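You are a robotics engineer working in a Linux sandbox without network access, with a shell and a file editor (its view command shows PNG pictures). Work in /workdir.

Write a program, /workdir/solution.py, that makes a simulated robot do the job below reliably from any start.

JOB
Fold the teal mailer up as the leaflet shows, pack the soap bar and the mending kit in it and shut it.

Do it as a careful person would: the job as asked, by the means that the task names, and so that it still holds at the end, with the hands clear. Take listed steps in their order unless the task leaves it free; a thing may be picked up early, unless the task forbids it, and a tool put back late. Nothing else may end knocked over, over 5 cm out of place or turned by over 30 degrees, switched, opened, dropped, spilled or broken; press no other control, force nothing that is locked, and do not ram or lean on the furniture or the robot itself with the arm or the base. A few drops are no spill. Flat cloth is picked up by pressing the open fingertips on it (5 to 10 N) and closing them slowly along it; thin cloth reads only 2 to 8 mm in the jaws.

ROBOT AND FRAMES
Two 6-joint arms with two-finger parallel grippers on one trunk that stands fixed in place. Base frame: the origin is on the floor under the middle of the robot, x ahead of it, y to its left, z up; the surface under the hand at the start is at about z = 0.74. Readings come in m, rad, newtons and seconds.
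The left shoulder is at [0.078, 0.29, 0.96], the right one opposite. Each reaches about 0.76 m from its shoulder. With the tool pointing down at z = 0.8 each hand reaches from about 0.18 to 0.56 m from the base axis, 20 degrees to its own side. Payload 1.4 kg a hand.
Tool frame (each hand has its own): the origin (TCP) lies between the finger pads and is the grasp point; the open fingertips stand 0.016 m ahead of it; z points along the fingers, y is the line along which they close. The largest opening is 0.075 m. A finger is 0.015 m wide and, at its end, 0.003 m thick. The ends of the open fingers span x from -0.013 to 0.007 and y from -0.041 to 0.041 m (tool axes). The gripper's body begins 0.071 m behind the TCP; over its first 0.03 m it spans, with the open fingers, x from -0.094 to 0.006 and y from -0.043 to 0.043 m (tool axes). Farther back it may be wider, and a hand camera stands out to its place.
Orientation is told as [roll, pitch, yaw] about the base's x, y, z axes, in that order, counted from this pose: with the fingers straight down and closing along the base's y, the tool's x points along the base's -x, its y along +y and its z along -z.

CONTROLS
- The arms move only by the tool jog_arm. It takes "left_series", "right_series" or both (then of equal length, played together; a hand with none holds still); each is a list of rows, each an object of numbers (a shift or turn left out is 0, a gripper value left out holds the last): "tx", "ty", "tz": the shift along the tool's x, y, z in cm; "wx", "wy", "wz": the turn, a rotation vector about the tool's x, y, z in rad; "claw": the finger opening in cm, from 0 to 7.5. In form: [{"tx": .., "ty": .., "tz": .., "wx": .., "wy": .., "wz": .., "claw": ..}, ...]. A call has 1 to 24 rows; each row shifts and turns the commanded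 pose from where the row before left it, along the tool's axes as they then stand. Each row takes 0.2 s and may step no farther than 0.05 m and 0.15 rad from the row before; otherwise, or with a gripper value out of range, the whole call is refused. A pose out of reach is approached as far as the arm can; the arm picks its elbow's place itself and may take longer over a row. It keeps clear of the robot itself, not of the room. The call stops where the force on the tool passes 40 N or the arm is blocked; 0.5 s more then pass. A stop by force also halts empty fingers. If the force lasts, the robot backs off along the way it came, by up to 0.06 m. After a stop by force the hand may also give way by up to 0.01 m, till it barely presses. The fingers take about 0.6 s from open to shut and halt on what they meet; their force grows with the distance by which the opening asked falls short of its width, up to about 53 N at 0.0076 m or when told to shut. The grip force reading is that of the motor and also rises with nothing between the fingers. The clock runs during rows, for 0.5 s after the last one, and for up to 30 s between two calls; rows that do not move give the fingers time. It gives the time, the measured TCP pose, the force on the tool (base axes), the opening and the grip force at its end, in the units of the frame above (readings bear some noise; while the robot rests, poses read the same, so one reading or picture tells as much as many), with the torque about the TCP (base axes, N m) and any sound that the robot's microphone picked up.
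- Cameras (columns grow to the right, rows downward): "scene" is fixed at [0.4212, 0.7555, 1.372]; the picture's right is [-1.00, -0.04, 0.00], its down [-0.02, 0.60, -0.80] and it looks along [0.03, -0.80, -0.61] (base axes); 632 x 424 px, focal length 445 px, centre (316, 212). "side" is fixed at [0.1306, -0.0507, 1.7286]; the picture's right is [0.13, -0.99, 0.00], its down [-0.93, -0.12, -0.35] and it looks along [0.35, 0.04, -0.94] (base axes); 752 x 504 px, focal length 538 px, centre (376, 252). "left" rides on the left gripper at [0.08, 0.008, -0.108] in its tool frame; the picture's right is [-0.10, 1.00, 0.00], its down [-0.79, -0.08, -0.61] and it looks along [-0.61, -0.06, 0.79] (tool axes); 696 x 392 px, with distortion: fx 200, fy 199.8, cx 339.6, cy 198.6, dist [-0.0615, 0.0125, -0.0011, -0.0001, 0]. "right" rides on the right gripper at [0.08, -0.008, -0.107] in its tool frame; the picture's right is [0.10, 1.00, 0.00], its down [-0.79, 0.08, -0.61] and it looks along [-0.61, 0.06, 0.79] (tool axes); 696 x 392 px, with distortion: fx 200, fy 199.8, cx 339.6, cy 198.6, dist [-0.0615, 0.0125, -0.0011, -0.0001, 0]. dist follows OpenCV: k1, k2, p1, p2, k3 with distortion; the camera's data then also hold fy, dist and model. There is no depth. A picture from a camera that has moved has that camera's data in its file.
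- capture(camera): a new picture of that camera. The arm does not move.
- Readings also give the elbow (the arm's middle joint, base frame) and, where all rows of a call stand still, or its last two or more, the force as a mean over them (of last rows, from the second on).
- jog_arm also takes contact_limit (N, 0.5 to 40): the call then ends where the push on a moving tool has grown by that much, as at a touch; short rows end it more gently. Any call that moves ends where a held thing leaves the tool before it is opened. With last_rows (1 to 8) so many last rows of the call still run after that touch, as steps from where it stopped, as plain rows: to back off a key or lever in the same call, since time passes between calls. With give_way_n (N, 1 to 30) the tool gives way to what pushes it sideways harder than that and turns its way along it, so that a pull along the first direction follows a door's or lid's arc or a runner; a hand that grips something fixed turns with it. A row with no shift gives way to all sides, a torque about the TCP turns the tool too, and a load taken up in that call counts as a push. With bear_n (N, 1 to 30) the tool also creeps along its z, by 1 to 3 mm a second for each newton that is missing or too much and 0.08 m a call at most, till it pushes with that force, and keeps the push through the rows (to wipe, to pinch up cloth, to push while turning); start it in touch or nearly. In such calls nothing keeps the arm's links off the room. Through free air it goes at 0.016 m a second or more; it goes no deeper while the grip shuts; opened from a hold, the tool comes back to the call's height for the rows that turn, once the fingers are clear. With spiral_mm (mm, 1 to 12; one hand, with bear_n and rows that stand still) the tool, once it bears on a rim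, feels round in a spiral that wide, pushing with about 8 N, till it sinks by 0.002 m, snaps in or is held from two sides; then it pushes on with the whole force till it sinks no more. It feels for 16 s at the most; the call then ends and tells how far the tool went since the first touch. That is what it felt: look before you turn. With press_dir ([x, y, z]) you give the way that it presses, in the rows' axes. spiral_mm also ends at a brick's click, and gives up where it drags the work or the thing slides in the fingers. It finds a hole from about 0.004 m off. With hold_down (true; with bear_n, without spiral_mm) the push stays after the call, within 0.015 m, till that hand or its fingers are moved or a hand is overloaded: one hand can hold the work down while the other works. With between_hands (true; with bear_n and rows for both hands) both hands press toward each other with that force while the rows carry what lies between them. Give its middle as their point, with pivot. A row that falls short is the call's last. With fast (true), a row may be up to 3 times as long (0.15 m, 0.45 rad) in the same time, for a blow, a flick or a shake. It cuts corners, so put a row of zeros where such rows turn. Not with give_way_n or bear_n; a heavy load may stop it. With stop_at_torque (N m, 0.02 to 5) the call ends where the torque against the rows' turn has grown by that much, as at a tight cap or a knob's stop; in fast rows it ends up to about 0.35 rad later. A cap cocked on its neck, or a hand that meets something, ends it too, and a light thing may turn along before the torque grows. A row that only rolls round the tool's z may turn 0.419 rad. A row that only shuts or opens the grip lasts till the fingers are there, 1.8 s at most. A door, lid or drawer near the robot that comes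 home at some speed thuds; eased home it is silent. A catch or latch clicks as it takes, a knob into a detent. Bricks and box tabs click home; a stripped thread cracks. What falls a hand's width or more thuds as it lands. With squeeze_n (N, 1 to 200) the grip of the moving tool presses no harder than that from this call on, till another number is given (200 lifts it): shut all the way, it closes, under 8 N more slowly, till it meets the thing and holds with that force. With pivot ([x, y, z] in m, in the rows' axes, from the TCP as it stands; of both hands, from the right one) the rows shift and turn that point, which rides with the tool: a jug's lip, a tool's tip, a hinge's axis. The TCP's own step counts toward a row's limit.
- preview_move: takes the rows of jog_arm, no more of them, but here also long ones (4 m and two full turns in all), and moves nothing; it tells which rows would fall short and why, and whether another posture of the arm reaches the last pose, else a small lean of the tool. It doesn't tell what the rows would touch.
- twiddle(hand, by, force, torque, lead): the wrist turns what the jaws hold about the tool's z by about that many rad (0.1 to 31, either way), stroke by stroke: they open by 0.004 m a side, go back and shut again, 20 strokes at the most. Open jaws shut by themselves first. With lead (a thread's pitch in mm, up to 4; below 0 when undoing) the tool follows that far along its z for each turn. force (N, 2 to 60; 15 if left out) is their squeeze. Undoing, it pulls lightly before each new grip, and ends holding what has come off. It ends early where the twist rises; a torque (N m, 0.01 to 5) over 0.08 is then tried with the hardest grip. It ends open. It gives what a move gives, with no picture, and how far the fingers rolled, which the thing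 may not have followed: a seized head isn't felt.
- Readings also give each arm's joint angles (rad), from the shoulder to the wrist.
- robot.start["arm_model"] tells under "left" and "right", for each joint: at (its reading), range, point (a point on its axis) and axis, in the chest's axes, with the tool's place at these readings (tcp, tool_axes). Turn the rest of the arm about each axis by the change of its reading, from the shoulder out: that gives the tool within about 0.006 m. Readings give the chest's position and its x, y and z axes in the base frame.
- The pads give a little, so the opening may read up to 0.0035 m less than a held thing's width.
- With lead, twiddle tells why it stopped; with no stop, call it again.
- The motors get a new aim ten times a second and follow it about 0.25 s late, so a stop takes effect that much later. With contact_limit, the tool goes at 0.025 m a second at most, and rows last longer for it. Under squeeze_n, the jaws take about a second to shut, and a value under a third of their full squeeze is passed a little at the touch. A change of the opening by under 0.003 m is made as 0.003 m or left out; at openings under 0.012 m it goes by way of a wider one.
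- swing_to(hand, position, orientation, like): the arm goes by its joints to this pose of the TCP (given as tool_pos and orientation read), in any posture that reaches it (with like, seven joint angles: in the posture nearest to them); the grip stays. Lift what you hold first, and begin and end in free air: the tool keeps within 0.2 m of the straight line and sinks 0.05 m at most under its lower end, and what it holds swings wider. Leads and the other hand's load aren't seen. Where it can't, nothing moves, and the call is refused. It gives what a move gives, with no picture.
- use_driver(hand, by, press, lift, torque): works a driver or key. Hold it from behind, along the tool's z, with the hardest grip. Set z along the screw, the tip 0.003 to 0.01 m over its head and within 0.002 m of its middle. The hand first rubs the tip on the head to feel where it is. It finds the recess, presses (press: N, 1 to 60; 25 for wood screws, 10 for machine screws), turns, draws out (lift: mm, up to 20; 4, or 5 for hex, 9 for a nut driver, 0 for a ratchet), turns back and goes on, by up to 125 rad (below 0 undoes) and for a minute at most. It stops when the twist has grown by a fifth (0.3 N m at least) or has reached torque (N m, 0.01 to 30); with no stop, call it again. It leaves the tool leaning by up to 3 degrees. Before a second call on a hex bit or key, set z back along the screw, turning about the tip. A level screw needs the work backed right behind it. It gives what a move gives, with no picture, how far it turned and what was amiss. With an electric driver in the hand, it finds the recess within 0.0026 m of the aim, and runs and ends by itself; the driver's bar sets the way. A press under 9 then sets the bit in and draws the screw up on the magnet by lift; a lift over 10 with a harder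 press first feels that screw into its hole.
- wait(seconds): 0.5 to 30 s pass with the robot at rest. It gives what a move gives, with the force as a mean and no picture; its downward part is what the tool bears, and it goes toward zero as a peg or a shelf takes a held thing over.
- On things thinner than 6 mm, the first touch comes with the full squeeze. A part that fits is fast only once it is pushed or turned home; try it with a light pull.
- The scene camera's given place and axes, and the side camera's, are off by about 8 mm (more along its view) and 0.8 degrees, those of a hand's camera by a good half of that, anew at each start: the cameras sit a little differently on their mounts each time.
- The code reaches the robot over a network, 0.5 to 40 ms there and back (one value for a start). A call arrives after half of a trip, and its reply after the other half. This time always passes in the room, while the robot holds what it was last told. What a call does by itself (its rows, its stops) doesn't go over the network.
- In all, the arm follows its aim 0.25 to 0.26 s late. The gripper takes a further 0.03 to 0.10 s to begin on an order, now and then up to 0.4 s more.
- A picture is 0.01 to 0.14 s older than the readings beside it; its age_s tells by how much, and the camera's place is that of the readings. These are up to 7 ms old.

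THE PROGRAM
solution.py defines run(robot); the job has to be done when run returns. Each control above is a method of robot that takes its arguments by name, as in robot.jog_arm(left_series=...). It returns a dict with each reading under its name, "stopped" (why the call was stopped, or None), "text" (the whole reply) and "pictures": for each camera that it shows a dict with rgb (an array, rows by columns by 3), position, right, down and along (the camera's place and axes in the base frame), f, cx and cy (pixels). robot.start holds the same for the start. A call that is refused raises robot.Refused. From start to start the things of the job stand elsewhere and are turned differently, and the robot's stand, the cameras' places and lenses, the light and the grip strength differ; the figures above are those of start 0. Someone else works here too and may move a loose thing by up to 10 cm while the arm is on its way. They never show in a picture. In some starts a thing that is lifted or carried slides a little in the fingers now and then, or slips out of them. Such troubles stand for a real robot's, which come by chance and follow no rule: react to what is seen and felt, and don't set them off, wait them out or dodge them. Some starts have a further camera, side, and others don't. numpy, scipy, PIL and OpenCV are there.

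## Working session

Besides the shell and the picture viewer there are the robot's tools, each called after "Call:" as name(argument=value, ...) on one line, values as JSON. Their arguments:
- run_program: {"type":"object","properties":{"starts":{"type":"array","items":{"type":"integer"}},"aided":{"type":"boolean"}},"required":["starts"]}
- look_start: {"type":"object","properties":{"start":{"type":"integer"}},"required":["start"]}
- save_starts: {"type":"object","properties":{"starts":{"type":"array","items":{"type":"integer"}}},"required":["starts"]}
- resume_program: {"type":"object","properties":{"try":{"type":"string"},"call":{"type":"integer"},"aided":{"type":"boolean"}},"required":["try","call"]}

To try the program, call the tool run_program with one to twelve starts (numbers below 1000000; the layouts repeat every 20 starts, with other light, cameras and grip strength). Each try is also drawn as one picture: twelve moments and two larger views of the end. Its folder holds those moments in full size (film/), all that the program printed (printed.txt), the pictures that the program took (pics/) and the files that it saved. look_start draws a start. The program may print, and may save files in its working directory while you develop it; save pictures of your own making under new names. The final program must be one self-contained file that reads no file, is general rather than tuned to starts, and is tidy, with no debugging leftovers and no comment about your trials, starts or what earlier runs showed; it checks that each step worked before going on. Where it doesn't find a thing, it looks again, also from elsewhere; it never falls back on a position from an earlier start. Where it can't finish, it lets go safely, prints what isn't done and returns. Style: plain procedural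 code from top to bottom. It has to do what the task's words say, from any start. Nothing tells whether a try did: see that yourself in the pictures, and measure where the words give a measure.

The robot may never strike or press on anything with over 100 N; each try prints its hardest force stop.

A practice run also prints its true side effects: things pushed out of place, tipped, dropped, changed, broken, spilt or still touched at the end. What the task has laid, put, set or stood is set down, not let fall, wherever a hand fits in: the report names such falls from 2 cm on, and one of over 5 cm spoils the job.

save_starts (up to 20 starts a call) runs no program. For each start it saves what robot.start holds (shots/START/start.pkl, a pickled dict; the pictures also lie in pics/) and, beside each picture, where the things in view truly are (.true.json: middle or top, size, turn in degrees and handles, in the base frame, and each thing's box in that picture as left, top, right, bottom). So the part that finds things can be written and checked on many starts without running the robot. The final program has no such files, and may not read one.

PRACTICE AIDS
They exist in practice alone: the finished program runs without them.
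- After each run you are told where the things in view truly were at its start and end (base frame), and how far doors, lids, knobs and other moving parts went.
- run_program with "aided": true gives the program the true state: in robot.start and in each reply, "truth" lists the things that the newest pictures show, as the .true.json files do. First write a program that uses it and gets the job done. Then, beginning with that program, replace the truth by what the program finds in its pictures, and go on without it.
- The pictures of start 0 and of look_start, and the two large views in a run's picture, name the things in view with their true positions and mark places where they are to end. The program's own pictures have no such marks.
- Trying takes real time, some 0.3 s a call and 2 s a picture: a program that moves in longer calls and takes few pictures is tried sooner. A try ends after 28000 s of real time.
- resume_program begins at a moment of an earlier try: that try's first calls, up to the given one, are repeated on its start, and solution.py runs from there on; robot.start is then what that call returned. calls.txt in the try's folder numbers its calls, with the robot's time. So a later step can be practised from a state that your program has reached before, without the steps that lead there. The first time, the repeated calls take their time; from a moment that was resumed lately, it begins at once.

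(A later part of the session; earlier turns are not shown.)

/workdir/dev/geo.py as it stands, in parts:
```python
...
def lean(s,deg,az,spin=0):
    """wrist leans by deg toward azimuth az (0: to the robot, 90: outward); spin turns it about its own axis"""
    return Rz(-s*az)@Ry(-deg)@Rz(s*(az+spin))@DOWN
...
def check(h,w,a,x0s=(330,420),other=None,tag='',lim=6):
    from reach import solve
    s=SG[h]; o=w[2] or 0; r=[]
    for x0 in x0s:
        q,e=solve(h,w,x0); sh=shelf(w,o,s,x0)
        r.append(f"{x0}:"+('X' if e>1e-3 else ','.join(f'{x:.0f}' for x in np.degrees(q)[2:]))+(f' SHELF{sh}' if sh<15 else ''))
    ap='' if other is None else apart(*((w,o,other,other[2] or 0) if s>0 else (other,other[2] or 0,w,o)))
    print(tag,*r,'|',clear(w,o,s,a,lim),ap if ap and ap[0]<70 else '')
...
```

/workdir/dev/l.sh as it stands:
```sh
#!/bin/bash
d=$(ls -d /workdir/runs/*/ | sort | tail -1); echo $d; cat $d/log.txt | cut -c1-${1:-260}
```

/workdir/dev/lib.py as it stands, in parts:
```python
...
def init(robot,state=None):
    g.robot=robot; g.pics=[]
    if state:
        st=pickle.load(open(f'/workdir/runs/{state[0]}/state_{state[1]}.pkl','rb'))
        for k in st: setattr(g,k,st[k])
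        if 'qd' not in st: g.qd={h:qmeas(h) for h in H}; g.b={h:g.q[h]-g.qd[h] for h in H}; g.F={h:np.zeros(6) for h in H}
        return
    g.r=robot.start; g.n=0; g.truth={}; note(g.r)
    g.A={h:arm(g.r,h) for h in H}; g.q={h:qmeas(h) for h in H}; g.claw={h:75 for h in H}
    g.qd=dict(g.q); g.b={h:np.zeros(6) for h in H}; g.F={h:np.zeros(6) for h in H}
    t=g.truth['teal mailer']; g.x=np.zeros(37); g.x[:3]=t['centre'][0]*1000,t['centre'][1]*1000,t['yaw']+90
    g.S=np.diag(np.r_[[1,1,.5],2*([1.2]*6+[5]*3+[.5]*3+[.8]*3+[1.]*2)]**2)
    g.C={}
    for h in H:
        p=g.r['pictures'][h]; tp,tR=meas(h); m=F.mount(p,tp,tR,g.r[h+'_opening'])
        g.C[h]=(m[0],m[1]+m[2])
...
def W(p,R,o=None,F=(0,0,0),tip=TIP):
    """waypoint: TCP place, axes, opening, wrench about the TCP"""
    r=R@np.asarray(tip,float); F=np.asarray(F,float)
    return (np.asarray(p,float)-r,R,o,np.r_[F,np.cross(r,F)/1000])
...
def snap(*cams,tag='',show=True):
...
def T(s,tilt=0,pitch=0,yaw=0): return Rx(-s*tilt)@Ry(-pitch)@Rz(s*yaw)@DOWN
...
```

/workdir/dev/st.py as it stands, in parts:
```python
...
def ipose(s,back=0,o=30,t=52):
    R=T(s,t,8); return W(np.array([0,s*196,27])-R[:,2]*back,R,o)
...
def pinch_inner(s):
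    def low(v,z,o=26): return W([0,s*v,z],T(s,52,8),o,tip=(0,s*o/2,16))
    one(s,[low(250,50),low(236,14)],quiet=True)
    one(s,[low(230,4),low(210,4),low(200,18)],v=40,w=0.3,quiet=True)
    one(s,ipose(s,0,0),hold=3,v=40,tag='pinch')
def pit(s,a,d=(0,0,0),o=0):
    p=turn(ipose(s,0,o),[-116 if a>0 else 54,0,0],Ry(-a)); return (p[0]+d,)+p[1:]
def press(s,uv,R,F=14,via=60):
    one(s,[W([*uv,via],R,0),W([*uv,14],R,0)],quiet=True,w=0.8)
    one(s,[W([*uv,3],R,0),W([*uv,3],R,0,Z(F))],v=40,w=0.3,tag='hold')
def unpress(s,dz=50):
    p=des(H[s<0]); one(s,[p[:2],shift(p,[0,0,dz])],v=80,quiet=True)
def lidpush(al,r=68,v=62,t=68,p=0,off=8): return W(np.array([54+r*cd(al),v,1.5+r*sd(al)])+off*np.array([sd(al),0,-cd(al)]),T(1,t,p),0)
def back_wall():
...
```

View /workdir/start0/pics/000_scene.png

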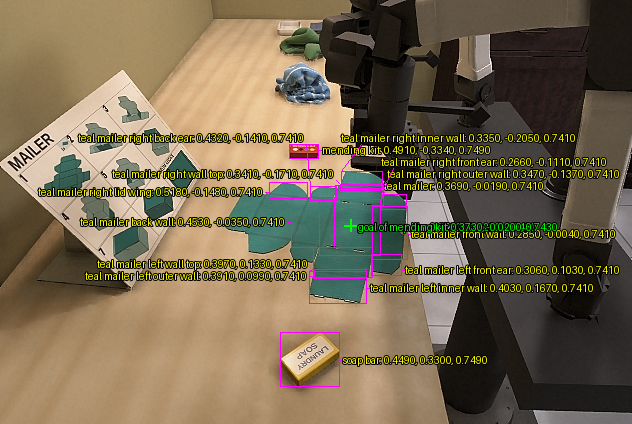

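View /workdir/start0/pics/000_side.png

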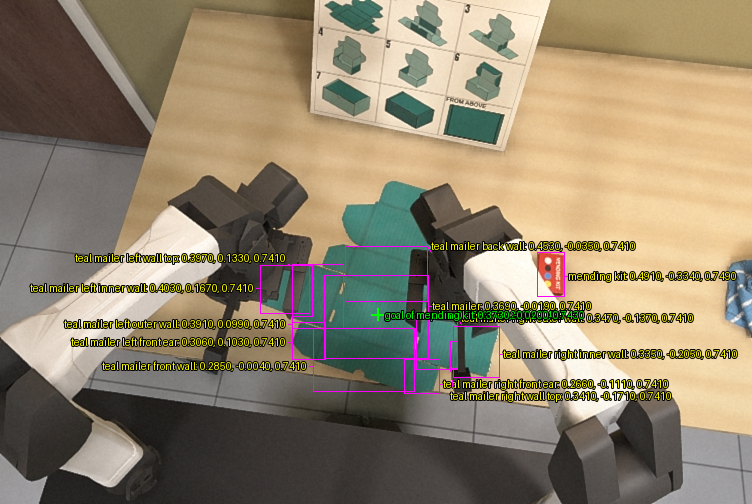

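```bash
cd /workdir; cat dev/kin.py dev/fit.py dev/util.py dev/reach.py dev/r4.py; cat shots/0/pics/*side*.true.json | python -c "
import json,sys
d=json.load(sys.stdin)
for t in (d if isinstance(d,list) else d.get('things',d)): print(t)
" | cut -c1-420
```

```text
import numpy as np
from scipy.spatial.transform import Rotation as Rot
IDX=[0,1,3,4,5,6]
def rod(a,t):
    K=np.array([[0,-a[2],a[1]],[a[2],0,-a[0]],[-a[1],a[0],0]]); return np.eye(3)+np.sin(t)*K+(1-np.cos(t))*K@K
def arm(st,h):
    m=st['arm_model'][h]; C=np.array(st['chest position'])
    ax=np.array(m['axis'])[IDX]; ax/=np.linalg.norm(ax,axis=1)[:,None]
    return dict(at=np.array(m['at'])[IDX],pt=np.array(m['point'])[IDX]+C,ax=ax,p=np.array(m['tcp'])+C,R=Rot.from_matrix(np.array(m['tool_axes']).T).as_matrix(),rng=np.array(m['range'])[IDX])
def fk(A,q,full=False):
    R=np.eye(3);t=np.zeros(3);ax=[];pt=[];fr=[]
    for i in range(6):
        ax.append(R@A['ax'][i]);pt.append(R@A['pt'][i]+t)
        Q=rod(A['ax'][i],q[i]-A['at'][i]); t=t+R@(A['pt'][i]-Q@A['pt'][i]); R=R@Q; fr.append((R,t))
    p=R@A['p']+t; Rt=R@A['R']
    if not full: return p,Rt
    ax=np.array(ax);pt=np.array(pt)
    return p,Rt,np.vstack([np.cross(ax,p-pt).T,ax.T]),pt,fr
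def ik(A,p,R,q=None,it=40):
    q=np.array(A['at'] if q is None else q,float)
    for _ in range(it):
        a,B,J,_,_=fk(A,q,True); e=np.r_[p-a,Rot.from_matrix(R@B.T).as_rotvec()]
        if abs(e).max()<1e-5: break
        d=np.linalg.solve(J.T@J+1e-4*np.eye(6),J.T@e); q=np.clip(q+d*min(1,0.4/abs(d).max()),A['rng'][:,0],A['rng'][:,1])
    return q,np.linalg.norm(e[:3])+0.2*np.linalg.norm(e[3:])
import numpy as np, cv2
from scipy.spatial.transform import Rotation as Rot
from scipy.ndimage import map_coordinates
from scipy.optimize import least_squares
from util import proj
TH=3.0
half=[(-117,0),(-117,109),(-101,135),(-58,135),(-58,88),(-54,88),(-54,154),(-49,154),(-49,220),(49,220),(49,154),(54,154),(54,88),(58,88),(58,135),(101,135),(115,109),(115,85),(120,77),(123,94),(138,112),(166,131),(198,131),(216,77),(222,77),(222,72),(262,72),(274,66),(279,54),(279,0)]
def samples(half,step=4):
    P=[];N=[]
    for a,b in zip(half,half[1:]):
        a=np.array(a,float);b=np.array(b,float);L=np.linalg.norm(b-a)
        if L<9: continue
        d=(b-a)/L;n=np.array([-d[1],d[0]])
        for t in np.linspace(3,L-3,max(2,int(L/step))):
            p=a+d*t
            for s in (1,-1): P.append([p[0],s*p[1],0]);N.append([n[0],s*n[1],0])
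    return np.array(P),np.array(N)
def cam(pic,R,t):
    q=dict(pic); q['position']=t; q['right'],q['down'],q['along']=R.T; return q
def camM(pic,c,Rm):
    R=np.stack([pic['right'],pic['down'],pic['along']],1); R=Rot.from_matrix(R).as_matrix()
    return Rm.T@R, Rm.T@(pic['position']-c)*1000
def edges(pic,R,t,P,N,rad):
    img=pic['rgb'].astype(float); c=cam(pic,R,t)
    X=P.copy(); X[:,2]=np.where(((t-P)*N).sum(1)>0,0,TH)
    D=(X-t)@R; vis=(D[:,2]>20)&(np.hypot(D[:,0],D[:,1])<2.1*D[:,2])
    q=proj(c,X); tg=proj(c,X+np.cross(N,[0,0,1]))-q; n=np.stack([-tg[:,1],tg[:,0]],1); n/=np.linalg.norm(n,axis=1)[:,None]
    n*=np.sign(((proj(c,X+N)-q)*n).sum(1))[:,None]
    s=np.arange(-rad-4,rad+4.01,0.5); pts=q[:,None]+s[None,:,None]*n[:,None]
    vis&=(pts[...,0].min(1)>0)&(pts[...,1].min(1)>0)&(pts[...,0].max(1)<img.shape[1]-1)&(pts[...,1].max(1)<img.shape[0]-1)
    v=np.stack([map_coordinates(img[...,k],[pts[...,1],pts[...,0]],order=1,mode='nearest') for k in range(3)],-1)
    teal=(v[...,1]-v[...,0])/(v[...,1]+v[...,0]+10); warm=(v[...,0]-v[...,2])/(v[...,0]+v[...,2]+10)
    gr=v[:,9:-7,0]-v[:,7:-9,0]
    ok=(teal[:,:-16]>0.12)&(warm[:,16:]>0.08)&(v[:,16:,0]>70)
    sc=np.where(ok,gr,0); j=sc.argmax(1); i=np.arange(len(j)); vis&=sc[i,j]>12
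    w=np.stack([np.maximum(gr[i,np.clip(j+k,0,gr.shape[1]-1)],0) for k in range(-2,3)],1); off=(w*np.arange(-2,3)).sum(1)/(w.sum(1)+1e-9)
    e=q+n*(s[8:-8][j]+0.5*off)[:,None]
    return X[vis],e[vis],n[vis],vis
def fit(pic,R,t,P,N,rads=(25,15,8,4,2,2)):
    for rad in rads:
        X,e,n,vis=edges(pic,R,t,P,N,rad)
        if len(X)<20: fit.cov=np.eye(6)*1e4; return R,t,0,9
        def f(x): return ((proj(cam(pic,Rot.from_rotvec(x[:3]/100).as_matrix()@R,t+x[3:]),X)-e)*n).sum(1)
        r=least_squares(f,np.zeros(6),loss='cauchy',f_scale=max(0.4,rad/6))
        R=Rot.from_rotvec(r.x[:3]/100).as_matrix()@R; t=t+r.x[3:]
    fit.cov=np.linalg.inv(r.jac.T@r.jac+1e-6*np.eye(6))*0.8**2
    return R,t,len(X),np.median(abs(r.fun))
half=[(-116.5,10),(-116.5,85),(-114,86),(-113.5,110),(-99,135),(-61,135),(-58,132),(-58,88),(-55.5,88),(-55.5,152.5),(-51.5,153),(-48.5,220),(48.5,220),(51.5,153),(55.5,152.5),(55.5,88),(58,88),(58,132),(61,135),(99,135),(113.5,110),(114,86),(120,79),(124.5,95),(132,105),(143,115),(164,131),(197,131),(215.5,78),(222,78),(222,72.5),(259,72.5),(273,67),(279,53),(279,0)]
def find_tip(rgb,q):
    x0,y0=int(q[0])-20,int(q[1])-14
    a=cv2.resize(rgb[y0:y0+48,x0:x0+40].astype(np.float32),None,fx=4,fy=4,interpolation=cv2.INTER_LINEAR)
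    f=a.max(-1)+1.5*(a.max(-1)-a.min(-1))
    lv=np.percentile(f[120:],20)
    n,lab,st,_=cv2.connectedComponentsWithStats((f<lv+55).astype(np.uint8))
    k=np.bincount(lab[-1])[1:].argmax()+1; top=st[k,1]
    if top<2 or top>120: return None
    xs=np.nonzero(lab[top+8]==k)[0]
    if not 10<xs.max()-xs.min()<34: return None
    return np.array([x0+(xs.mean()+0.5)/4-0.5,y0+top/4-0.5])
def mount(pic,tp,tR,opening,x=5.3):
    Rc=Rot.from_matrix(tR.T@np.stack([pic['right'],pic['down'],pic['along']],1)).as_matrix(); tc=tR.T@(pic['position']-tp)*1000
    X=np.array([[x,s*(opening*500+2.4),16] for s in(-1,1)])
    q=[find_tip(pic['rgb'],a) for a in proj(cam(pic,Rc,tc),X)]
    if any(a is None for a in q): return None
    r=least_squares(lambda d:(proj(cam(pic,Rc,tc+d),X)-q).ravel(),np.zeros(3))
    return Rc,tc,r.x,r.fun
import json,glob,pickle,numpy as np,cv2
def truth(s):
    T={}
    for f in glob.glob(f'/workdir/shots/{s}/pics/*.true.json'):
        for t in json.load(open(f))['things']: T[t['name']]=t
    return T
def start(s): return pickle.load(open(f'/workdir/shots/{s}/start.pkl','rb'))
def proj(p,P):
    d=np.asarray(P)-p['position']
    x=d@p['right'];y=d@p['down'];z=d@p['along']
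    x=x/z;y=y/z
    if 'dist' in p:
        k1,k2,p1,p2,k3=p['dist'];r2=x*x+y*y;g=1+k1*r2+k2*r2*r2+k3*r2**3
        x,y=x*g+2*p1*x*y+p2*(r2+2*x*x),y*g+p1*(r2+2*y*y)+2*p2*x*y
    return np.stack([p['f']*x+p['cx'],p.get('fy',p['f'])*y+p['cy']],-1)
def mframe(T):
    c=np.array(T['teal mailer']['centre'])
    a=np.radians(T['teal mailer']['yaw']+90)
    if 'teal mailer left inner wall' in T and 'teal mailer right inner wall' in T:
        d=np.array(T['teal mailer left inner wall']['handles'][0])-T['teal mailer right inner wall']['handles'][0]
        a=np.arctan2(d[1],d[0])-np.pi/2
    return c,a
def rect(p,c,a,z=0.7425,res=0.0005,u=(-0.16,0.32),v=(-0.26,0.26)):
    U,V=np.meshgrid(np.arange(u[1],u[0],-res),np.arange(v[1],v[0],-res),indexing='ij')
    P=np.stack([c[0]+U*np.cos(a)-V*np.sin(a),c[1]+U*np.sin(a)+V*np.cos(a),0*U+z],-1)
    q=proj(p,P).astype(np.float32)
    return cv2.remap(p['rgb'],q[...,0],q[...,1],cv2.INTER_CUBIC)
import sys; sys.path.insert(0,'/workdir/dev')
from lib import *
from util import start
st=start(0); AR={h:arm(st,h) for h in H}
def solve(h,pose,x0,q=None,y0=0):
    p=(pose[0]+[x0,y0,740])/1000
    return ik(AR[h],p,pose[1],q,it=60)
if __name__=='__main__':
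    np.set_printoptions(precision=3)
    A=AR['left']; print(A['rng'].T); print(A['at']); print(A['pt']); print(A['ax']); print(A['p'])
    np.set_printoptions(precision=0)
    print('min pitch for the left tip at (x,y), z=5/60/130; tilt 0 | tilt 25 | tilt 55')
    for y in (0,40,80,120,200):
        row=[]
        for x in (280,350,420,480,540,600):
            c=[]
            for t in (0,25,55):
                d=[]
                for z in (5,60,130):
                    ok=[p for p in range(-40,91,5) if solve('left',P([x,y,z],T(1,t,p)),0)[1]<0.001][:1] if 0 else None
                    for p in range(-40,91,10):
                        if solve('left',P([x,y,z],T(1,t,p)),0)[1]<0.001: break
                    d.append(str(p))
                c.append('/'.join(d))
            row.append(f'x{x}: '+' | '.join(c))
        print('y',y); print('  '+'\n  '.join(row))
from geo import *
A=dict(Lt=21,Li=3,Rt=21,Ri=3,F=11)
for B in (70,80,90): check('right',W([-35,-62,3],Rz(-20)@T(-1,45,5),0),dict(A,B=B),(330,375),tag=f'hold1 B{B}')
hs=W([-5,-140,3],T(-1,35,10),0)
for B,Fa in ((135,11),(80,135)): check('right',hs,dict(A,B=B,F=Fa),tag='holdside')
A['B']=80
for sp in (90,-90):
  for az in (0,25):
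    for al,r in ((11,52),(45,50),(90,45),(135,42)):
        p=np.array([-54-r*cd(al),-35,1.5+r*sd(al)])+(6 if al>20 else 7)*np.array([-sd(al),0,-cd(al)])
        check('left',W(p,lean(1,38,az,sp-az),0),dict(A,F=al),(400,430),hs,f'front {sp} {az} {al}')
A['F']=80
for t,p in ((55,0),(55,20)):
  for k,sg in (('Lfe',-1),('Lbe',1)):
    for b in (0,45,90,135):
        r=36; pt=np.array([sg*(59-r*sd(b)),85+r*cd(b),33+r*sd(b)*0.17])+8*np.array([sg*cd(b),sd(b),0])
        check('left',W(pt,T(1,t,p),0),dict(A,**{k:b}),(420,),hs,f'{k} {t} {p} {b}')
{'name': 'teal mailer', 'centre': [0.369, -0.019, 0.741], 'size': [0.176, 0.108, 0.003], 'yaw': -100.0, 'tilt': 0, 'foot_top_z': [0.74, 0.743], 'box': [324, 275, 428, 358]}
{'name': 'soap bar', 'centre': [0.449, 0.33, 0.749], 'size': [0.085, 0.05, 0.019], 'yaw': 41.0, 'tilt': 0, 'foot_top_z': [0.74, 0.759]}
{'name': 'teal mailer inside', 'top': [0.373, -0.02, 0.743], 'size': [0.132, 0.081], 'yaw': -100.0}
{'name': 'mending kit', 'centre': [0.491, -0.334, 0.749], 'size': [0.078, 0.048, 0.018], 'yaw': -180.0, 'tilt': 0, 'foot_top_z': [0.74, 0.758], 'box': [537, 252, 564, 296]}
{'name': 'teal mailer right outer wall', 'centre': [0.347, -0.137, 0.741], 'moves': 'turns', 'axis': [-0.98, 0.18, 0.0], 'pivot': [0.353, -0.106, 0.741], 'now': -0.0, 'shut_open': [90.0, 0.0], 'box': [416, 316, 457, 369]}
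{'name': 'teal mailer right front ear', 'centre': [0.266, -0.111, 0.741], 'handles': [[0.267, -0.129, 0.741]], 'moves': 'turns', 'axis': [-0.98, 0.18, 0.0], 'pivot': [0.269, -0.087, 0.741], 'now': -0.0, 'shut_open': [90.0, 0.0], 'box': [404, 359, 439, 393]}
{'name': 'teal mailer right wall top', 'centre': [0.341, -0.171, 0.741], 'moves': 'turns', 'axis': [-0.98, 0.18, 0.0], 'pivot': [0.341, -0.168, 0.741], 'now': 0.0, 'shut_open': [90.0, 0.0], 'box': [450, 341, 457, 368]}
{'name': 'teal mailer right inner wall', 'centre': [0.335, -0.205, 0.741], 'handles': [[0.33, -0.228, 0.741]], 'moves': 'turns', 'axis': [-0.98, 0.18, 0.0], 'pivot': [0.34, -0.175, 0.741], 'now': 0.0, 'shut_open': [90.0, 0.0], 'box': [453, 326, 499, 377]}
{'name': 'teal mailer left front ear', 'centre': [0.306, 0.103, 0.741], 'handles': [[0.313, 0.12, 0.741]], 'moves': 'turns', 'axis': [0.98, -0.18, 0.0], 'pivot': [0.299, 0.08, 0.741], 'now': -0.0, 'shut_open': [90.0, 0.0], 'box': [292, 322, 325, 359]}
{'name': 'teal mailer right back ear', 'centre': [0.432, -0.141, 0.741], 'handles': [[0.425, -0.159, 0.741]], 'moves': 'turns', 'axis': [-0.98, 0.18, 0.0], 'pivot': [0.438, -0.118, 0.741], 'now': 0.0, 'shut_open': [90.0, 0.0]}
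{'name': 'teal mailer front wall', 'centre': [0.285, -0.004, 0.741], 'moves': 'turns', 'axis': [0.18, 0.98, 0.0], 'pivot': [0.316, -0.009, 0.741], 'now': 0.0, 'shut_open': [90.0, 0.0], 'box': [313, 328, 414, 391]}
{'name': 'teal mailer left wall top', 'centre': [0.397, 0.133, 0.741], 'moves': 'turns', 'axis': [0.98, -0.18, 0.0], 'pivot': [0.396, 0.13, 0.741], 'now': 0.0, 'shut_open': [90.0, 0.0], 'box': [292, 265, 312, 316]}
{'name': 'teal mailer left outer wall', 'centre': [0.391, 0.099, 0.741], 'moves': 'turns', 'axis': [0.98, -0.18, 0.0], 'pivot': [0.385, 0.068, 0.741], 'now': -0.0, 'shut_open': [90.0, 0.0], 'box': [292, 264, 343, 328]}
{'name': 'teal mailer left inner wall', 'centre': [0.403, 0.167, 0.741], 'handles': [[0.407, 0.19, 0.741]], 'moves': 'turns', 'axis': [0.98, -0.18, 0.0], 'pivot': [0.398, 0.136, 0.741], 'now': 0.0, 'shut_open': [90.0, 0.0], 'box': [260, 265, 309, 313]}
{'name': 'teal mailer back wall', 'centre': [0.453, -0.035, 0.741], 'moves': 'turns', 'axis': [-0.18, -0.98, 0.0], 'pivot': [0.422, -0.029, 0.741], 'now': -0.0, 'shut_open': [90.0, 0.0], 'box': [345, 246, 427, 301]}
{'name': 'teal mailer right lid wing', 'centre': [0.518, -0.148, 0.741], 'handles': [[0.524, -0.173, 0.741]], 'moves': 'turns', 'axis': [-0.98, 0.18, 0.0], 'pivot': [0.52, -0.125, 0.741], 'now': 0.0, 'shut_open': [90.0, 0.0]}
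```

```bash
cd /workdir; dev/l.sh 200; cat runs/015_start0/log.txt | cut -c1-200 | tail -22
```

```text
/workdir/runs/030_start0/
#30 pinch R0,-194,30 e0,2,3 F1,0,-1 o2.1 | Lt=12 Li=7 Rt=26 Ri=10 | b -1,4,1 y0 t0
#31 lift R-22,-195,64 e-5,1,-1 F1,0,0 o2.1 | Lt=12 Li=7 Ro=4 Rt=26 Ri=8 F~-17 B~19 B+lid~19 | b -8,1,34 y0 t19
#32 under L117,61,21 e-2,-1,-2 F0,0,0 | Lo=4 Lt=15 Ro=5 Rt=26 Ri=7 F~-17 B+lid~19 | b -8,-0,33 y0 t19
#34 snap scene left  Lo=4 Lt=15 Ro=5 Rt=26 Ri=7 F~-17 B+lid~19 | b -8,-0,33 y0 t19
#35 lower R-2,-195,34 e0,1,1 F1,0,-1 o2.1 | B=2 Lt=12 Lw=5 Ro=6 Rt=32 Ri=10 Rfe=4 F~-2 B+lid~5 | b -1,-1,30 y0 t12
#37 out R-26,-150,80 e-1,0,0 F0,0,0 | Lt=12 Li=7 Lw=2 Rt=16 Ri=2 Rfe=2 F~-5 B+lid~7 | b -2,-8,27 y-1 t10
#39 hold R-27,-63,3 e-2,-1,0 F0,1,-15 | F=1 B=11 lid=2 Lo=6 Lt=15 Lbe=13 Lw=6 Ro=8 Rt=15 Ri=2 Rfe=8 Rbe=7 B+lid~12 | b -2,-5,14 y-1 t8
#40 snap scene  F=1 B=11 lid=2 Lo=6 Lt=15 Lbe=13 Lw=6 Ro=8 Rt=15 Ri=2 Rfe=7 Rbe=7 B+lid~12 | b -2,-5,14 y-1 t8
#41 b40 L114,65,25 e3,3,-14 F-1,0,2 | F=1 B=14 lid=2 Lo=7 Lt=15 Lbe=16 Lw=6 Ro=9 Rt=15 Ri=2 Rfe=8 Rbe=7 B+lid~15 | b -3,-4,15 y0 t9
#42 b55 L106,68,37 e6,6,-16 F-2,0,3 | F=1 B=15 lid=2 Lo=7 Lt=16 Lbe=23 Lw=10 Ro=11 Rt=15 Ri=2 Rfe=10 Rbe=9 B+lid~17 | b -6,-3,18 y2 t11
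#43 b72 L95,72,46 e12,10,-18 F-3,-1,3 | F=1 B=15 lid=2 Lo=7 Lt=16 Lbe=30 Lw=15 Ro=12 Rt=15 Ri=2 Rfe=12 Rbe=9 B+lid~19 | b -11,-2,21 y4 t12
#44 snap scene  F=1 B=15 lid=2 Lo=7 Lt=16 Lbe=30 Lw=15 Ro=12 Rt=15 Ri=2 Rfe=12 Rbe=9 B+lid~19 | b -11,-2,21 y4 t12
#45 ease L113,69,19 e-1,7,-16 F-1,-1,2 | F=1 B=11 lid=2 Lo=8 Lt=17 Lbe=19 Lw=10 Ro=8 Rt=15 Ri=2 Rfe=7 Rbe=6 B+lid~13 | b -4,-4,13 y0 t8
#48 hold R-11,-137,0 e-6,-1,-3 F0,-1,-13 | B=5 lid=2 Lt=13 Li=7 Lbe=12 Lw=8 Ro=13 Rt=15 Ri=2 Rfe=12 Rbe=11 F~1 B+lid~7 | b -5,-6,21 y0 t13
#49 b55 L103,66,49 e3,4,-4 F-1,-1,0 | B=6 lid=2 Lt=13 Li=7 Lbe=18 Lw=8 Ro=17 Rt=15 Ri=2 Rfe=16 Rbe=15 F~1 B+lid~9 | b -6,-7,28 y0 t17
#50 b72 L88,67,57 e5,5,-6 F-1,-2,1 | B=6 Lt=12 Li=7 Lbe=21 Ro=18 Rt=15 Ri=2 Rfe=17 Rbe=17 F~1 B+lid~6 | b -6,-8,31 y0 t19
#51 b90 L67,68,58 e5,6,-5 F-1,-2,0 | B=6 Lt=12 Li=7 Lbe=25 Ro=20 Rt=15 Ri=2 Rfe=18 Rbe=18 F~1 B+lid~6 | b -7,-8,32 y0 t20
#52 b115 L50,69,54 e12,7,-1 F-2,-3,-1 | B=5 Lo=5 Lt=13 Li=7 Lbe=31 Ro=20 Rt=15 Ri=2 Rfe=18 Rbe=18 F~1 B+lid~5 | b -10,-8,32 y2 t20
#53 b140 L38,72,35 e24,10,0 F-3,-4,-1 | B=4 Lo=8 Lt=16 Li=9 Lbe=40 Ro=14 Rt=15 Ri=2 Rfe=14 Rbe=13 F~1 B+lid~5 | b -17,-6,24 y4 t15
#54 snap scene  B=4 Lo=8 Lt=16 Li=9 Lbe=40 Ro=14 Rt=15 Ri=2 Rfe=14 Rbe=13 F~1 B+lid~5 | b -17,-6,24 y4 t15
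#56 ease L73,66,45 e-7,4,-5 F1,-1,1 | B=4 Lo=6 Lt=16 Li=9 Lbe=36 Ro=19 Rt=15 Ri=2 Rfe=18 Rbe=17 F~1 B+lid~5 | b -13,-9,30 y3 t19
#60 snap scene left right  F=1 Lo=-2 Lt=12 Li=7 Lbe=17 Rt=15 Ri=2 Rfe=7 Rbe=7 | b -13,-4,3 y3 t1
#64 L[ 6. 130.8 35.4] e[ 6 -4 10] F[-1 2 3] o0.0 | Lo=50 Lt=13 Li=18 Lfe=1 Rt=13 Ri=12 Rfe=1 Rbe=1 | b 2,6,1 y0 t0
[50.5, 12.8, 18.2]
#65 L[ 7.1 85.9 45.9] e[ 7 -2 16] F[-6 4 7] o0.0 | Lo=102 Lt=-12 Li=-18 Lfe=1 Rt=13 Ri=12 Rfe=1 Rbe=1 | b 2,6,1 y0 t0
[101.6, -12.2, -17.7]
#66 L[ 8.8 130.7 26.3] e[ 9 -4 1] F[ 1 -1 1] o0.0 | Lo=67 Lt=2 Li=2 Lfe=1 Rt=13 Ri=12 Rfe=1 Rbe=1 | b 2,6,1 y0 t0
[67.4, 1.8, 2.0]
#67 L[ 7.2 85.5 26.7] e[ 7 11 -3] F[-4 4 1] o0.0 | Lo=109 Lt=2 Li=2 Lfe=1 Rt=13 Ri=12 Rfe=1 Rbe=1 | b 2,6,1 y0 t0
[109.1, 1.6, 2.3]
#68 snap scene  Lo=109 Lt=2 Li=2 Lfe=1 Rt=13 Ri=12 Rfe=1 Rbe=1 | b 2,6,1 y0 t0
#69 L[ 6.6 132.7 15.9] e[ 6 -2 -9] F[ 3 -2 -1] o0.0 | Lo=65 Lt=2 Li=2 Lfe=1 Rt=13 Ri=12 Rfe=1 Rbe=1 | b 2,6,1 y0 t0
[65.2, 1.7, 2.3]
#70 L[ 7.3 73.7 23.9] e[ 7 14 -6] F[-4 3 0] o0.0 | Lo=135 Lt=2 Li=2 Lfe=1 Rt=13 Ri=12 Rfe=1 Rbe=1 | b 2,6,1 y0 t0
[135.0, 1.5, 2.2]
#71 snap scene  Lo=135 Lt=2 Li=2 Lfe=1 Rt=13 Ri=12 Rfe=1 Rbe=1 | b 2,6,1 y0 t0
#72 L[ 6.8 132.6 16.5] e[ 7 -2 -8] F[ 3 -1 -1] o0.0 | Lo=68 Lt=1 Li=2 Lfe=1 Rt=13 Ri=12 Rfe=1 Rbe=1 | b 2,6,1 y0 t0
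[67.9, 1.3, 1.9]
#73 L[ 8.9 73. 20.7] e[ 9 28 -4] F[-4 9 3] o0.0 | Lo=139 Lt=1 Li=2 Lfe=1 Rt=13 Ri=12 Rfe=1 Rbe=1 | b 2,6,1 y0 t0
[139.2, 1.2, 1.9]
#74 snap scene  Lo=139 Lt=1 Li=2 Lfe=1 Rt=13 Ri=12 Rfe=1 Rbe=1 | b 2,6,1 y0 t0
#75 L[ 7.7 131.3 17. ] e[ 8 -4 -8] F[ 3 -2 -1] o0.0 | Lo=74 Lt=1 Li=2 Lfe=1 Rt=13 Ri=12 Rfe=1 Rbe=1 | b 2,6,1 y0 t0
[74.5, 1.1, 1.7]
[74.5, 1.1, 1.7]
```

```bash
cd /workdir/dev; cat > r7.py <<'E'
from st import *
A=dict(Lt=15,Li=5,Rt=15,Ri=5)
for az in (0,20,40):
  for sp in (-60,-90,-120,90):
    hs=W([-22,-15,3],lean(-1,42,az,sp),0)
    check('right',hs,dict(A,B=130),(330,375),lidpush(130,55,45,60,0,4),tag=f'hold az{az} sp{sp}')
for a in [(25,136,55),(35,120,55),(50,90,50),(65,60,45),(90,55,45,65),(110,55,45,60),(130,55,45,60,0,4)]:
    check('left',lidpush(*a),dict(A,B=a[0]),(330,375),tag=str(a))
E
python r7.py
```

```text
hold az0 sp-60 330:121,2,128,-1 SHELF10 375:116,-1,125,-8 | f/base -2, g/lid -1, body/lid -15, body/tuck -3, wrist/lid 6, wrist/tuck 6 (49, 'f-1/g-1')
hold az0 sp-90 330:120,1,129,-27 SHELF10 375:116,-2,126,-35 | f/base -1 (61, 'f-1/g-1')
hold az0 sp-120 330:122,-1,129,-55 SHELF-5 375:119,-5,127,-63 | f/base -3, cam/lid 2, cam/tuck 1 (69, 'cam/body')
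hold az0 sp90 330:X SHELF10 375:X | f/base -1 (59, 'cam/cam')
hold az20 sp-60 330:135,-20,117,-6 375:130,-20,113,-12 | f/base -2, g/lid -7, body/lid -16, body/tuck -11, wrist/lid 2, wrist/tuck -1 (60, 'f-1/g-1')
hold az20 sp-90 330:135,-21,119,-33 SHELF13 375:130,-21,115,-39 | f/base -2, body/lid 5, body/tuck 5 (64, 'f-1/g-1')
hold az20 sp-120 330:137,-24,120,-60 SHELF-3 375:133,-25,116,-67 | f/base -2, cam/Rw -1 
hold az20 sp90 330:X SHELF3 375:X | f/base -3 
hold az40 sp-60 330:143,-32,100,-9 375:136,-29,95,-14 | f/base -2, g/lid -10, g/tuck 5, body/lid -16, body/tuck -14, body/Rw 1, wrist/lid -10, wrist/tuck -19 (66, 'f-1/g-1')
hold az40 sp-90 330:144,-34,102,-36 375:137,-31,98,-41 | f/base -2, body/lid -10, body/tuck -11, body/Rw 4, wrist/lid 5, wrist/tuck 1 (63, 'f-1/g-1')
hold az40 sp-120 330:146,-38,104,-64 SHELF11 375:140,-36,99,-69 | f/base -2, body/lid 3, cam/Rw -3, stick/Rw 4 
hold az40 sp90 330:X 375:X | body/table 5, f/base -2, g/base 5, g/Rfe 6, g/Ro 6, body/lid 2, body/Rfe 1, body/Rw 4 (68, 'f-1/f-1')
(25, 136, 55) 330:70,23,24,22 375:41,40,23,21 | f/lid -5, f/Lw -4, g/lid -0, g/Lw -7, f/tuck 4, g/tuck 4 
(35, 120, 55) 330:81,18,24,23 375:59,31,23,21 | f/lid -4, f/Lw -4, g/lid -1, g/Lw -9 
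(50, 90, 50) 330:96,7,24,27 375:79,18,24,24 | f/lid -5, f/Lw -1, g/lid -4, g/Lw -10, body/Lw -6 
(65, 60, 45) 330:106,-4,25,30 375:91,7,24,27 | f/B -2, f/lid -4, f/Lw 3, g/B -2, g/lid -5, g/Lbe 0, g/Lw -9, body/Lw -16 
(90, 55, 45, 65) 330:113,-5,28,29 375:99,6,28,27 | f/B 0, f/lid 0, f/Lw 4, g/B 0, g/lid 0, g/Lbe 1, g/Lw 0, body/Lw 0 
(110, 55, 45, 60) 330:117,-3,33,29 375:104,7,33,26 | f/B 0, f/lid 3, f/Lw 4, g/B 3, g/lid 3, g/Lw 4 
(130, 55, 45, 60, 0, 4) 330:123,-9,34,30 375:110,1,33,27 | f/B -2, f/lid 1, f/Lw 3, g/B 2, g/lid 2, g/Lw 3 
```

```bash
cd /workdir; python - <<'E'
s=open('dev/st.py').read()
s=s[:s.index('def lidpush')]
s+='''def crease(al,L): return 6.4e-2*L*min(al,0.35*al+7.8)
def lidpush(al,r=68,v=50,t=68,p=0,off=8,k=0,rad=0):
    n=np.array([-sd(al),0,cd(al)]); e=np.array([cd(al),0,sd(al)]); F=k*crease(al,170)/r
    return W(np.array([54,v,1.5])+r*e-off*n,T(1,t,p),0,F*(n-rad*e))
HB=lean(-1,40,0,-90)
def back_wall():
    go(left=[W([90,250,80],T(1,30,10),0),W([185,190,45],T(1,60,5),0)],quiet=True)
    pinch_inner(-1); go(right=[pit(-1,a) for a in(10,18)],w=0.4,tag='lift')
    go(left=[W([185,150,22],T(1,68,0),0),W([185,50,22],T(1,68,0),0),W([180,50,50],T(1,68,0),0)],v=80,tag='under'); snap('scene')
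    go(right=[pit(-1,a) for a in(10,6)],w=0.3,tag='lower')
    go(right=pit(-1,6,o=30),hold=2,quiet=True)
    go(right=[ipose(-1,50),W([-10,-240,90],T(-1,45,0),30),W([-25,-150,110],lean(-1,30,30,-45),0)],tag='out')
    press(-1,(-22,-15),HB,20,80); snap('scene')
    hb=lambda f:W([-22,-15,3],HB,0,(f,0,-20))
    for a in [(35,136),(50,125),(70,105),(85,70,45),(100,55,45,62),(115,55,45,60,0,6),(132,55,45,60,0,4)]:
        p=lidpush(*a,k=0.8,rad=0.3*(a[0]>90)); go(left=p,right=hb(-p[3][0]*0.7),v=50,w=0.3,tag=f'b{a[0]}')
        if a[0] in(70,100): snap('scene')
    snap('scene')
    go(left=[lidpush(a,55,45,60,0,5,k=0.8*max(a-80,0)/52) for a in range(125,64,-10)],right=[hb(0)],v=15,tag='ease')
    go(left=W([110,180,110],T(1,50,5),0),quiet=True); unpress(-1)
    snap('scene')
'''
open('dev/st.py','w').write(s)
E
```

```text
(no output)
```

Call:
resume_program(try="029_start0", call=24, aided=true)

```text
start 0: the program ran to its end; ended at 42 s after 7 calls; force stops 0; side effects: mailer right inner is still touched; picture: runs/031_start0/film.png
truly, at the start (base frame, m): teal mailer middle [0.369, -0.019, 0.741], turned -100.0 degrees; soap bar middle [0.449, 0.33, 0.749], turned 41.0 degrees; teal mailer inside top [0.373, -0.02, 0.743], turned -100.0 degrees; mending kit middle [0.491, -0.334, 0.749], turned -180.0 degrees; teal mailer right outer wall middle [0.347, -0.137, 0.741], turned to -0.0 degrees (shut 90.0, open 0.0); teal mailer right front ear middle [0.266, -0.111, 0.741], turned to -0.0 degrees (shut 90.0, open 0.0); teal mailer right wall top middle [0.341, -0.171, 0.741], turned to 0.0 degrees (shut 90.0, open 0.0); teal mailer right inner wall middle [0.335, -0.205, 0.741], turned to 0.0 degrees (shut 90.0, open 0.0);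 teal mailer left front ear middle [0.306, 0.103, 0.741], turned to -0.0 degrees (shut 90.0, open 0.0); teal mailer right back ear middle [0.432, -0.141, 0.741], turned to 0.0 degrees (shut 90.0, open 0.0); teal mailer front wall middle [0.285, -0.004, 0.741], turned to 0.0 degrees (shut 90.0, open 0.0); teal mailer left wall top middle [0.397, 0.133, 0.741], turned to 0.0 degrees (shut 90.0, open 0.0); teal mailer left outer wall middle [0.391, 0.099, 0.741], turned to -0.0 degrees (shut 90.0, open 0.0); teal mailer left inner wall middle [0.403, 0.167, 0.741], turned to 0.0 degrees (shut 90.0, open 0.0); teal mailer back wall middle [0.453, -0.035, 0.741], turned to -0.0 degrees (shut 90.0, open 0.0); teal mailer right lid wing middle [0.518, -0.148, 0.741], turned to 0.0 degrees (shut 90.0, open 0.0)
truly, at the end (base frame, m): teal mailer middle [0.341, -0.003, 0.77], turned -93.0 degrees; soap bar middle [0.449, 0.33, 0.749], turned 41.0 degrees; teal mailer inside top [0.345, -0.003, 0.773], turned -93.0 degrees; mending kit middle [0.491, -0.334, 0.749], turned -180.0 degrees; teal mailer right inner wall middle [0.323, -0.184, 0.794], turned to 7.5 degrees (shut 90.0, open 0.0); teal mailer right wall top middle [0.33, -0.157, 0.774], turned to 26.3 degrees (shut 90.0, open 0.0); teal mailer right outer wall middle [0.334, -0.123, 0.771], turned to 4.0 degrees (shut 90.0, open 0.0); teal mailer left lid wing middle [0.509, 0.087, 0.82], turned to 0.1 degrees (shut 90.0, open 0.0); teal mailer right front ear middle [0.254, -0.107, 0.745], turned to 1.3 degrees (shut 90.0, open 0.0); teal mailer right back ear middle [0.415, -0.117, 0.793], turned to 0.4 degrees (shut 90.0, open 0.0); teal mailer left back ear middle [0.428, 0.1, 0.795], turned to 0.1 degrees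 (shut 90.0, open 0.0); teal mailer left inner wall middle [0.349, 0.184, 0.784], turned to 7.2 degrees (shut 90.0, open 0.0); teal mailer left wall top middle [0.35, 0.151, 0.773], turned to 12.4 degrees (shut 90.0, open 0.0); teal mailer right lid wing middle [0.498, -0.113, 0.817], turned to 0.2 degrees (shut 90.0, open 0.0); teal mailer left outer wall middle [0.348, 0.117, 0.771], turned to -0.0 degrees (shut 90.0, open 0.0); teal mailer lid middle [0.503, -0.013, 0.818], turned to 0.1 degrees (shut 90.0, open 0.0)
truly, parts that move: teal mailer right outer wall turns from 90 (shut) to 0 (open) degrees: -0 at the start, -0 to 4 on the way, 4 at the end; teal mailer right front ear turns from 90 (shut) to 0 (open) degrees: -0 at the start, -0 to 1.3 on the way, 1.3 at the end; teal mailer right wall top turns from 90 (shut) to 0 (open) degrees: 0 at the start, 0 to 26.5 on the way, 26.3 at the end; teal mailer right inner wall turns from 90 (shut) to 0 (open) degrees: 0 at the start, 0 to 9.4 on the way, 7.5 at the end; teal mailer left front ear turns from 90 (shut) to 0 (open) degrees: -0 at the start, -0 to -0 on the way, 0 at the end; teal mailer right back ear turns from 90 (shut) to 0 (open) degrees: 0 at the start, 0 to 0.4 on the way, 0.4 at the end; teal mailer front wall turns from 90 (shut) to 0 (open) degrees: 0 at the start, 0 to 0 on the way, 0 at the end; teal mailer left wall top turns from 90 (shut) to 0 (open) degrees: 0 at the start, 0 to 12.6 on the way, 12.4 at the end
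```

```bash
cd /workdir; dev/l.sh 190
```

```text
/workdir/runs/031_start0/
#30 pinch R0,-194,30 e0,2,3 F0,0,-1 o2.1 | Lt=12 Li=7 Rt=26 Ri=9 Rfe=1 | b -1,3,1 y0 t0
#31 lift R-19,-195,61 e-5,1,-1 F1,0,0 o2.1 | Lt=12 Li=7 Ro=4 Rt=26 Ri=8 Rfe=1 F~-16 B~16 B+lid~17 | b -7,1,30 y0 t17
UNREACHABLE left 0 0.013760134493805485 [-1.3 89.3 24.5 74.1 24.5 -5.6]
```

View /workdir/v/m0.png

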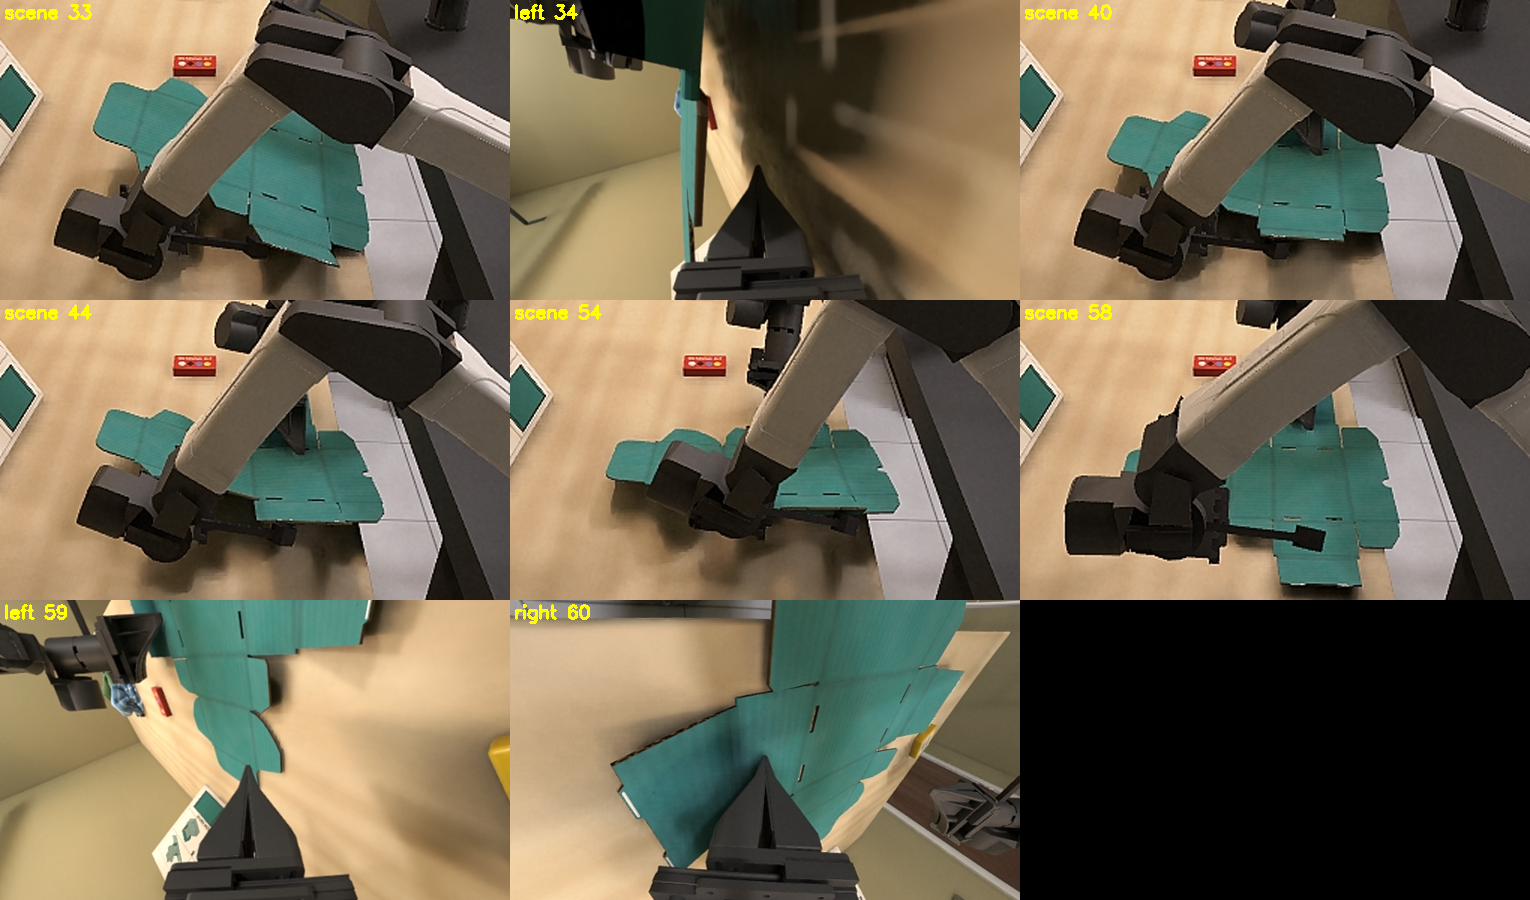

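```bash
cd /workdir/dev; sed -i 's/    g.robot=robot; g.pics=\[\]/    g.robot=robot; g.pics=[]\n    if robot is not None: cv2.imwrite("\/workdir\/v\/m0.png",np.zeros((8,8,3),np.uint8))/' lib.py; cat > r7.py <<'E'
from st import *
import reach
print(np.degrees(reach.AR['left']['rng']).T, reach.AR['left']['pt']*1000)
A=dict(Lt=15,Li=5,Rt=15,Ri=5)
check('left',W([165,160,20],T(1,52,8),0),A,(330,375))
for a in [(10,112,100,52,8),(27,115,100,52,8),(50,112,95,55,5),(65,108,70,62,0),(75,100,50,65),(85,70,45),(100,55,45,62)]:
    check('left',lidpush(*a),dict(A,B=a[0]),(330,375),tag=str(a))
E
python r7.py
```

```text
[[-148.  -88.    2.  -88.    2. -118.]
 [ 173.  118.  175.   88.  178.  118.]] [[  59.9  300.2  919.1]
 [  77.5  290.7  960. ]
 [ 122.2  266.4 1219.1]
 [ 343.9  146.3 1213.9]
 [ 378.8  127.4 1140.1]
 [ 344.1  145.9 1104.6]]
 330:85,26,39,9 375:66,36,39,9 |  
(10, 112, 100, 52, 8) 330:88,14,41,20 375:69,25,40,19 | f/Lw -4, g/Lw 0 
(27, 115, 100, 52, 8) 330:90,18,41,20 375:72,28,40,19 | f/Lw -4, g/Lw -5 
(50, 112, 95, 55, 5) 330:95,22,37,19 375:78,31,37,18 | f/Lw -5, g/Lw -6 
(65, 108, 70, 62, 0) 330:97,21,29,19 375:80,31,29,18 | f/lid -2, f/Lw -4, g/Lw -8 
(75, 100, 50, 65) 330:105,9,28,27 375:89,19,27,24 | f/lid -3, f/Lw -1, g/lid -4, g/Lw -9, body/Lw -6 
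(85, 70, 45) 330:112,-6,25,31 375:98,5,25,28 | f/B 2, f/lid -1, f/Lw 1, g/lid -1, g/Lw -3, body/Lw -6 
(100, 55, 45, 62) 330:115,-3,31,29 375:101,7,31,26 | f/B 0, f/lid 2, f/Lw 3, g/B 2, g/lid 2, g/Lbe 4, g/Lw 2 
```

```bash
cd /workdir; python - <<'E'
s=open('dev/st.py').read()
s=s.replace("W([185,190,45],T(1,60,5),0)","W([165,175,45],T(1,52,8),0)").replace("for a in(10,18)]","for a in(8,15)]")
s=s.replace("[W([185,150,22],T(1,68,0),0),W([185,50,22],T(1,68,0),0),W([180,50,50],T(1,68,0),0)]","[W([165,150,22],T(1,52,8),0),W([165,100,22],T(1,52,8),0),W([165,100,42],T(1,52,8),0)]")
s=s.replace("[(35,136),(50,125),(70,105),(85,70,45),","[(35,115,100,52,8),(50,112,95,55,5),(65,108,70,62,0),(75,100,50,65),(85,70,45),").replace("a[0] in(70,100)","a[0] in(65,100)")
open('dev/st.py','w').write(s)
E
```

```text
(no output)
```

Call:
resume_program(try="029_start0", call=24, aided=true)

```text
start 0: the program ran to its end; ended at 77 s after 31 calls; force stops 0; side effects: none; picture: runs/032_start0/film.png
truly, at the start (base frame, m): teal mailer middle [0.369, -0.019, 0.741], turned -100.0 degrees; soap bar middle [0.449, 0.33, 0.749], turned 41.0 degrees; teal mailer inside top [0.373, -0.02, 0.743], turned -100.0 degrees; mending kit middle [0.491, -0.334, 0.749], turned -180.0 degrees; teal mailer right outer wall middle [0.347, -0.137, 0.741], turned to -0.0 degrees (shut 90.0, open 0.0); teal mailer right front ear middle [0.266, -0.111, 0.741], turned to -0.0 degrees (shut 90.0, open 0.0); teal mailer right wall top middle [0.341, -0.171, 0.741], turned to 0.0 degrees (shut 90.0, open 0.0); teal mailer right inner wall middle [0.335, -0.205, 0.741], turned to 0.0 degrees (shut 90.0, open 0.0); teal mailer left front ear middle [0.306, 0.103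, 0.741], turned to -0.0 degrees (shut 90.0, open 0.0); teal mailer right back ear middle [0.432, -0.141, 0.741], turned to 0.0 degrees (shut 90.0, open 0.0); teal mailer front wall middle [0.285, -0.004, 0.741], turned to 0.0 degrees (shut 90.0, open 0.0); teal mailer left wall top middle [0.397, 0.133, 0.741], turned to 0.0 degrees (shut 90.0, open 0.0); teal mailer left outer wall middle [0.391, 0.099, 0.741], turned to -0.0 degrees (shut 90.0, open 0.0); teal mailer left inner wall middle [0.403, 0.167, 0.741], turned to 0.0 degrees (shut 90.0, open 0.0); teal mailer back wall middle [0.453, -0.035, 0.741], turned to -0.0 degrees (shut 90.0, open 0.0); teal mailer right lid wing middle [0.518, -0.148, 0.741], turned to 0.0 degrees (shut 90.0, open 0.0)
truly, at the end (base frame, m): teal mailer middle [0.352, -0.015, 0.742], turned -98.0 degrees; soap bar middle [0.449, 0.33, 0.749], turned 41.0 degrees; teal mailer inside top [0.356, -0.016, 0.743], turned -98.0 degrees; mending kit middle [0.491, -0.334, 0.749], turned -180.0 degrees; teal mailer front wall middle [0.268, -0.004, 0.742], turned to 1.0 degrees (shut 90.0, open 0.0); teal mailer right front ear middle [0.255, -0.112, 0.743], turned to 1.2 degrees (shut 90.0, open 0.0); teal mailer right outer wall middle [0.337, -0.134, 0.742], turned to 0.1 degrees (shut 90.0, open 0.0); teal mailer back wall middle [0.437, -0.026, 0.741], turned to -0.0 degrees (shut 90.0, open 0.0); teal mailer left inner wall middle [0.377, 0.171, 0.753], turned to 6.9 degrees (shut 90.0, open 0.0); teal mailer left front ear middle [0.283, 0.104, 0.742], turned to 0.6 degrees (shut 90.0, open 0.0); teal mailer left outer wall middle [0.368, 0.104, 0.742], turned to 0.0 degrees (shut 90.0, open 0.0); teal mailer left back ear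 middle [0.45, 0.082, 0.742], turned to 0.1 degrees (shut 90.0, open 0.0); teal mailer left wall top middle [0.373, 0.138, 0.742], turned to 12.1 degrees (shut 90.0, open 0.0); teal mailer right wall top middle [0.332, -0.168, 0.743], turned to 15.2 degrees (shut 90.0, open 0.0); teal mailer right back ear middle [0.421, -0.134, 0.742], turned to 0.5 degrees (shut 90.0, open 0.0); teal mailer left lid wing middle [0.534, 0.062, 0.742], turned to 0.7 degrees (shut 90.0, open 0.0)
truly, parts that move: teal mailer right outer wall turns from 90 (shut) to 0 (open) degrees: -0 at the start, -0 to 5.3 on the way, 0.1 at the end; teal mailer right front ear turns from 90 (shut) to 0 (open) degrees: -0 at the start, -0 to 5.3 on the way, 1.2 at the end; teal mailer right wall top turns from 90 (shut) to 0 (open) degrees: 0 at the start, 0 to 30.1 on the way, 15.2 at the end; teal mailer right inner wall turns from 90 (shut) to 0 (open) degrees: 0 at the start, 0 to 9.5 on the way, 1.5 at the end; teal mailer left front ear turns from 90 (shut) to 0 (open) degrees: -0 at the start, -0 to 0.6 on the way, 0.6 at the end; teal mailer right back ear turns from 90 (shut) to 0 (open) degrees: 0 at the start, 0 to 0.5 on the way, 0.5 at the end; teal mailer front wall turns from 90 (shut) to 0 (open) degrees: 0 at the start, 0 to 1.8 on the way, 1 at the end; teal mailer left wall top turns from 90 (shut) to 0 (open) degrees: 0 at the start, 0 to 12.6 on the way, 12.1 at the end
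```

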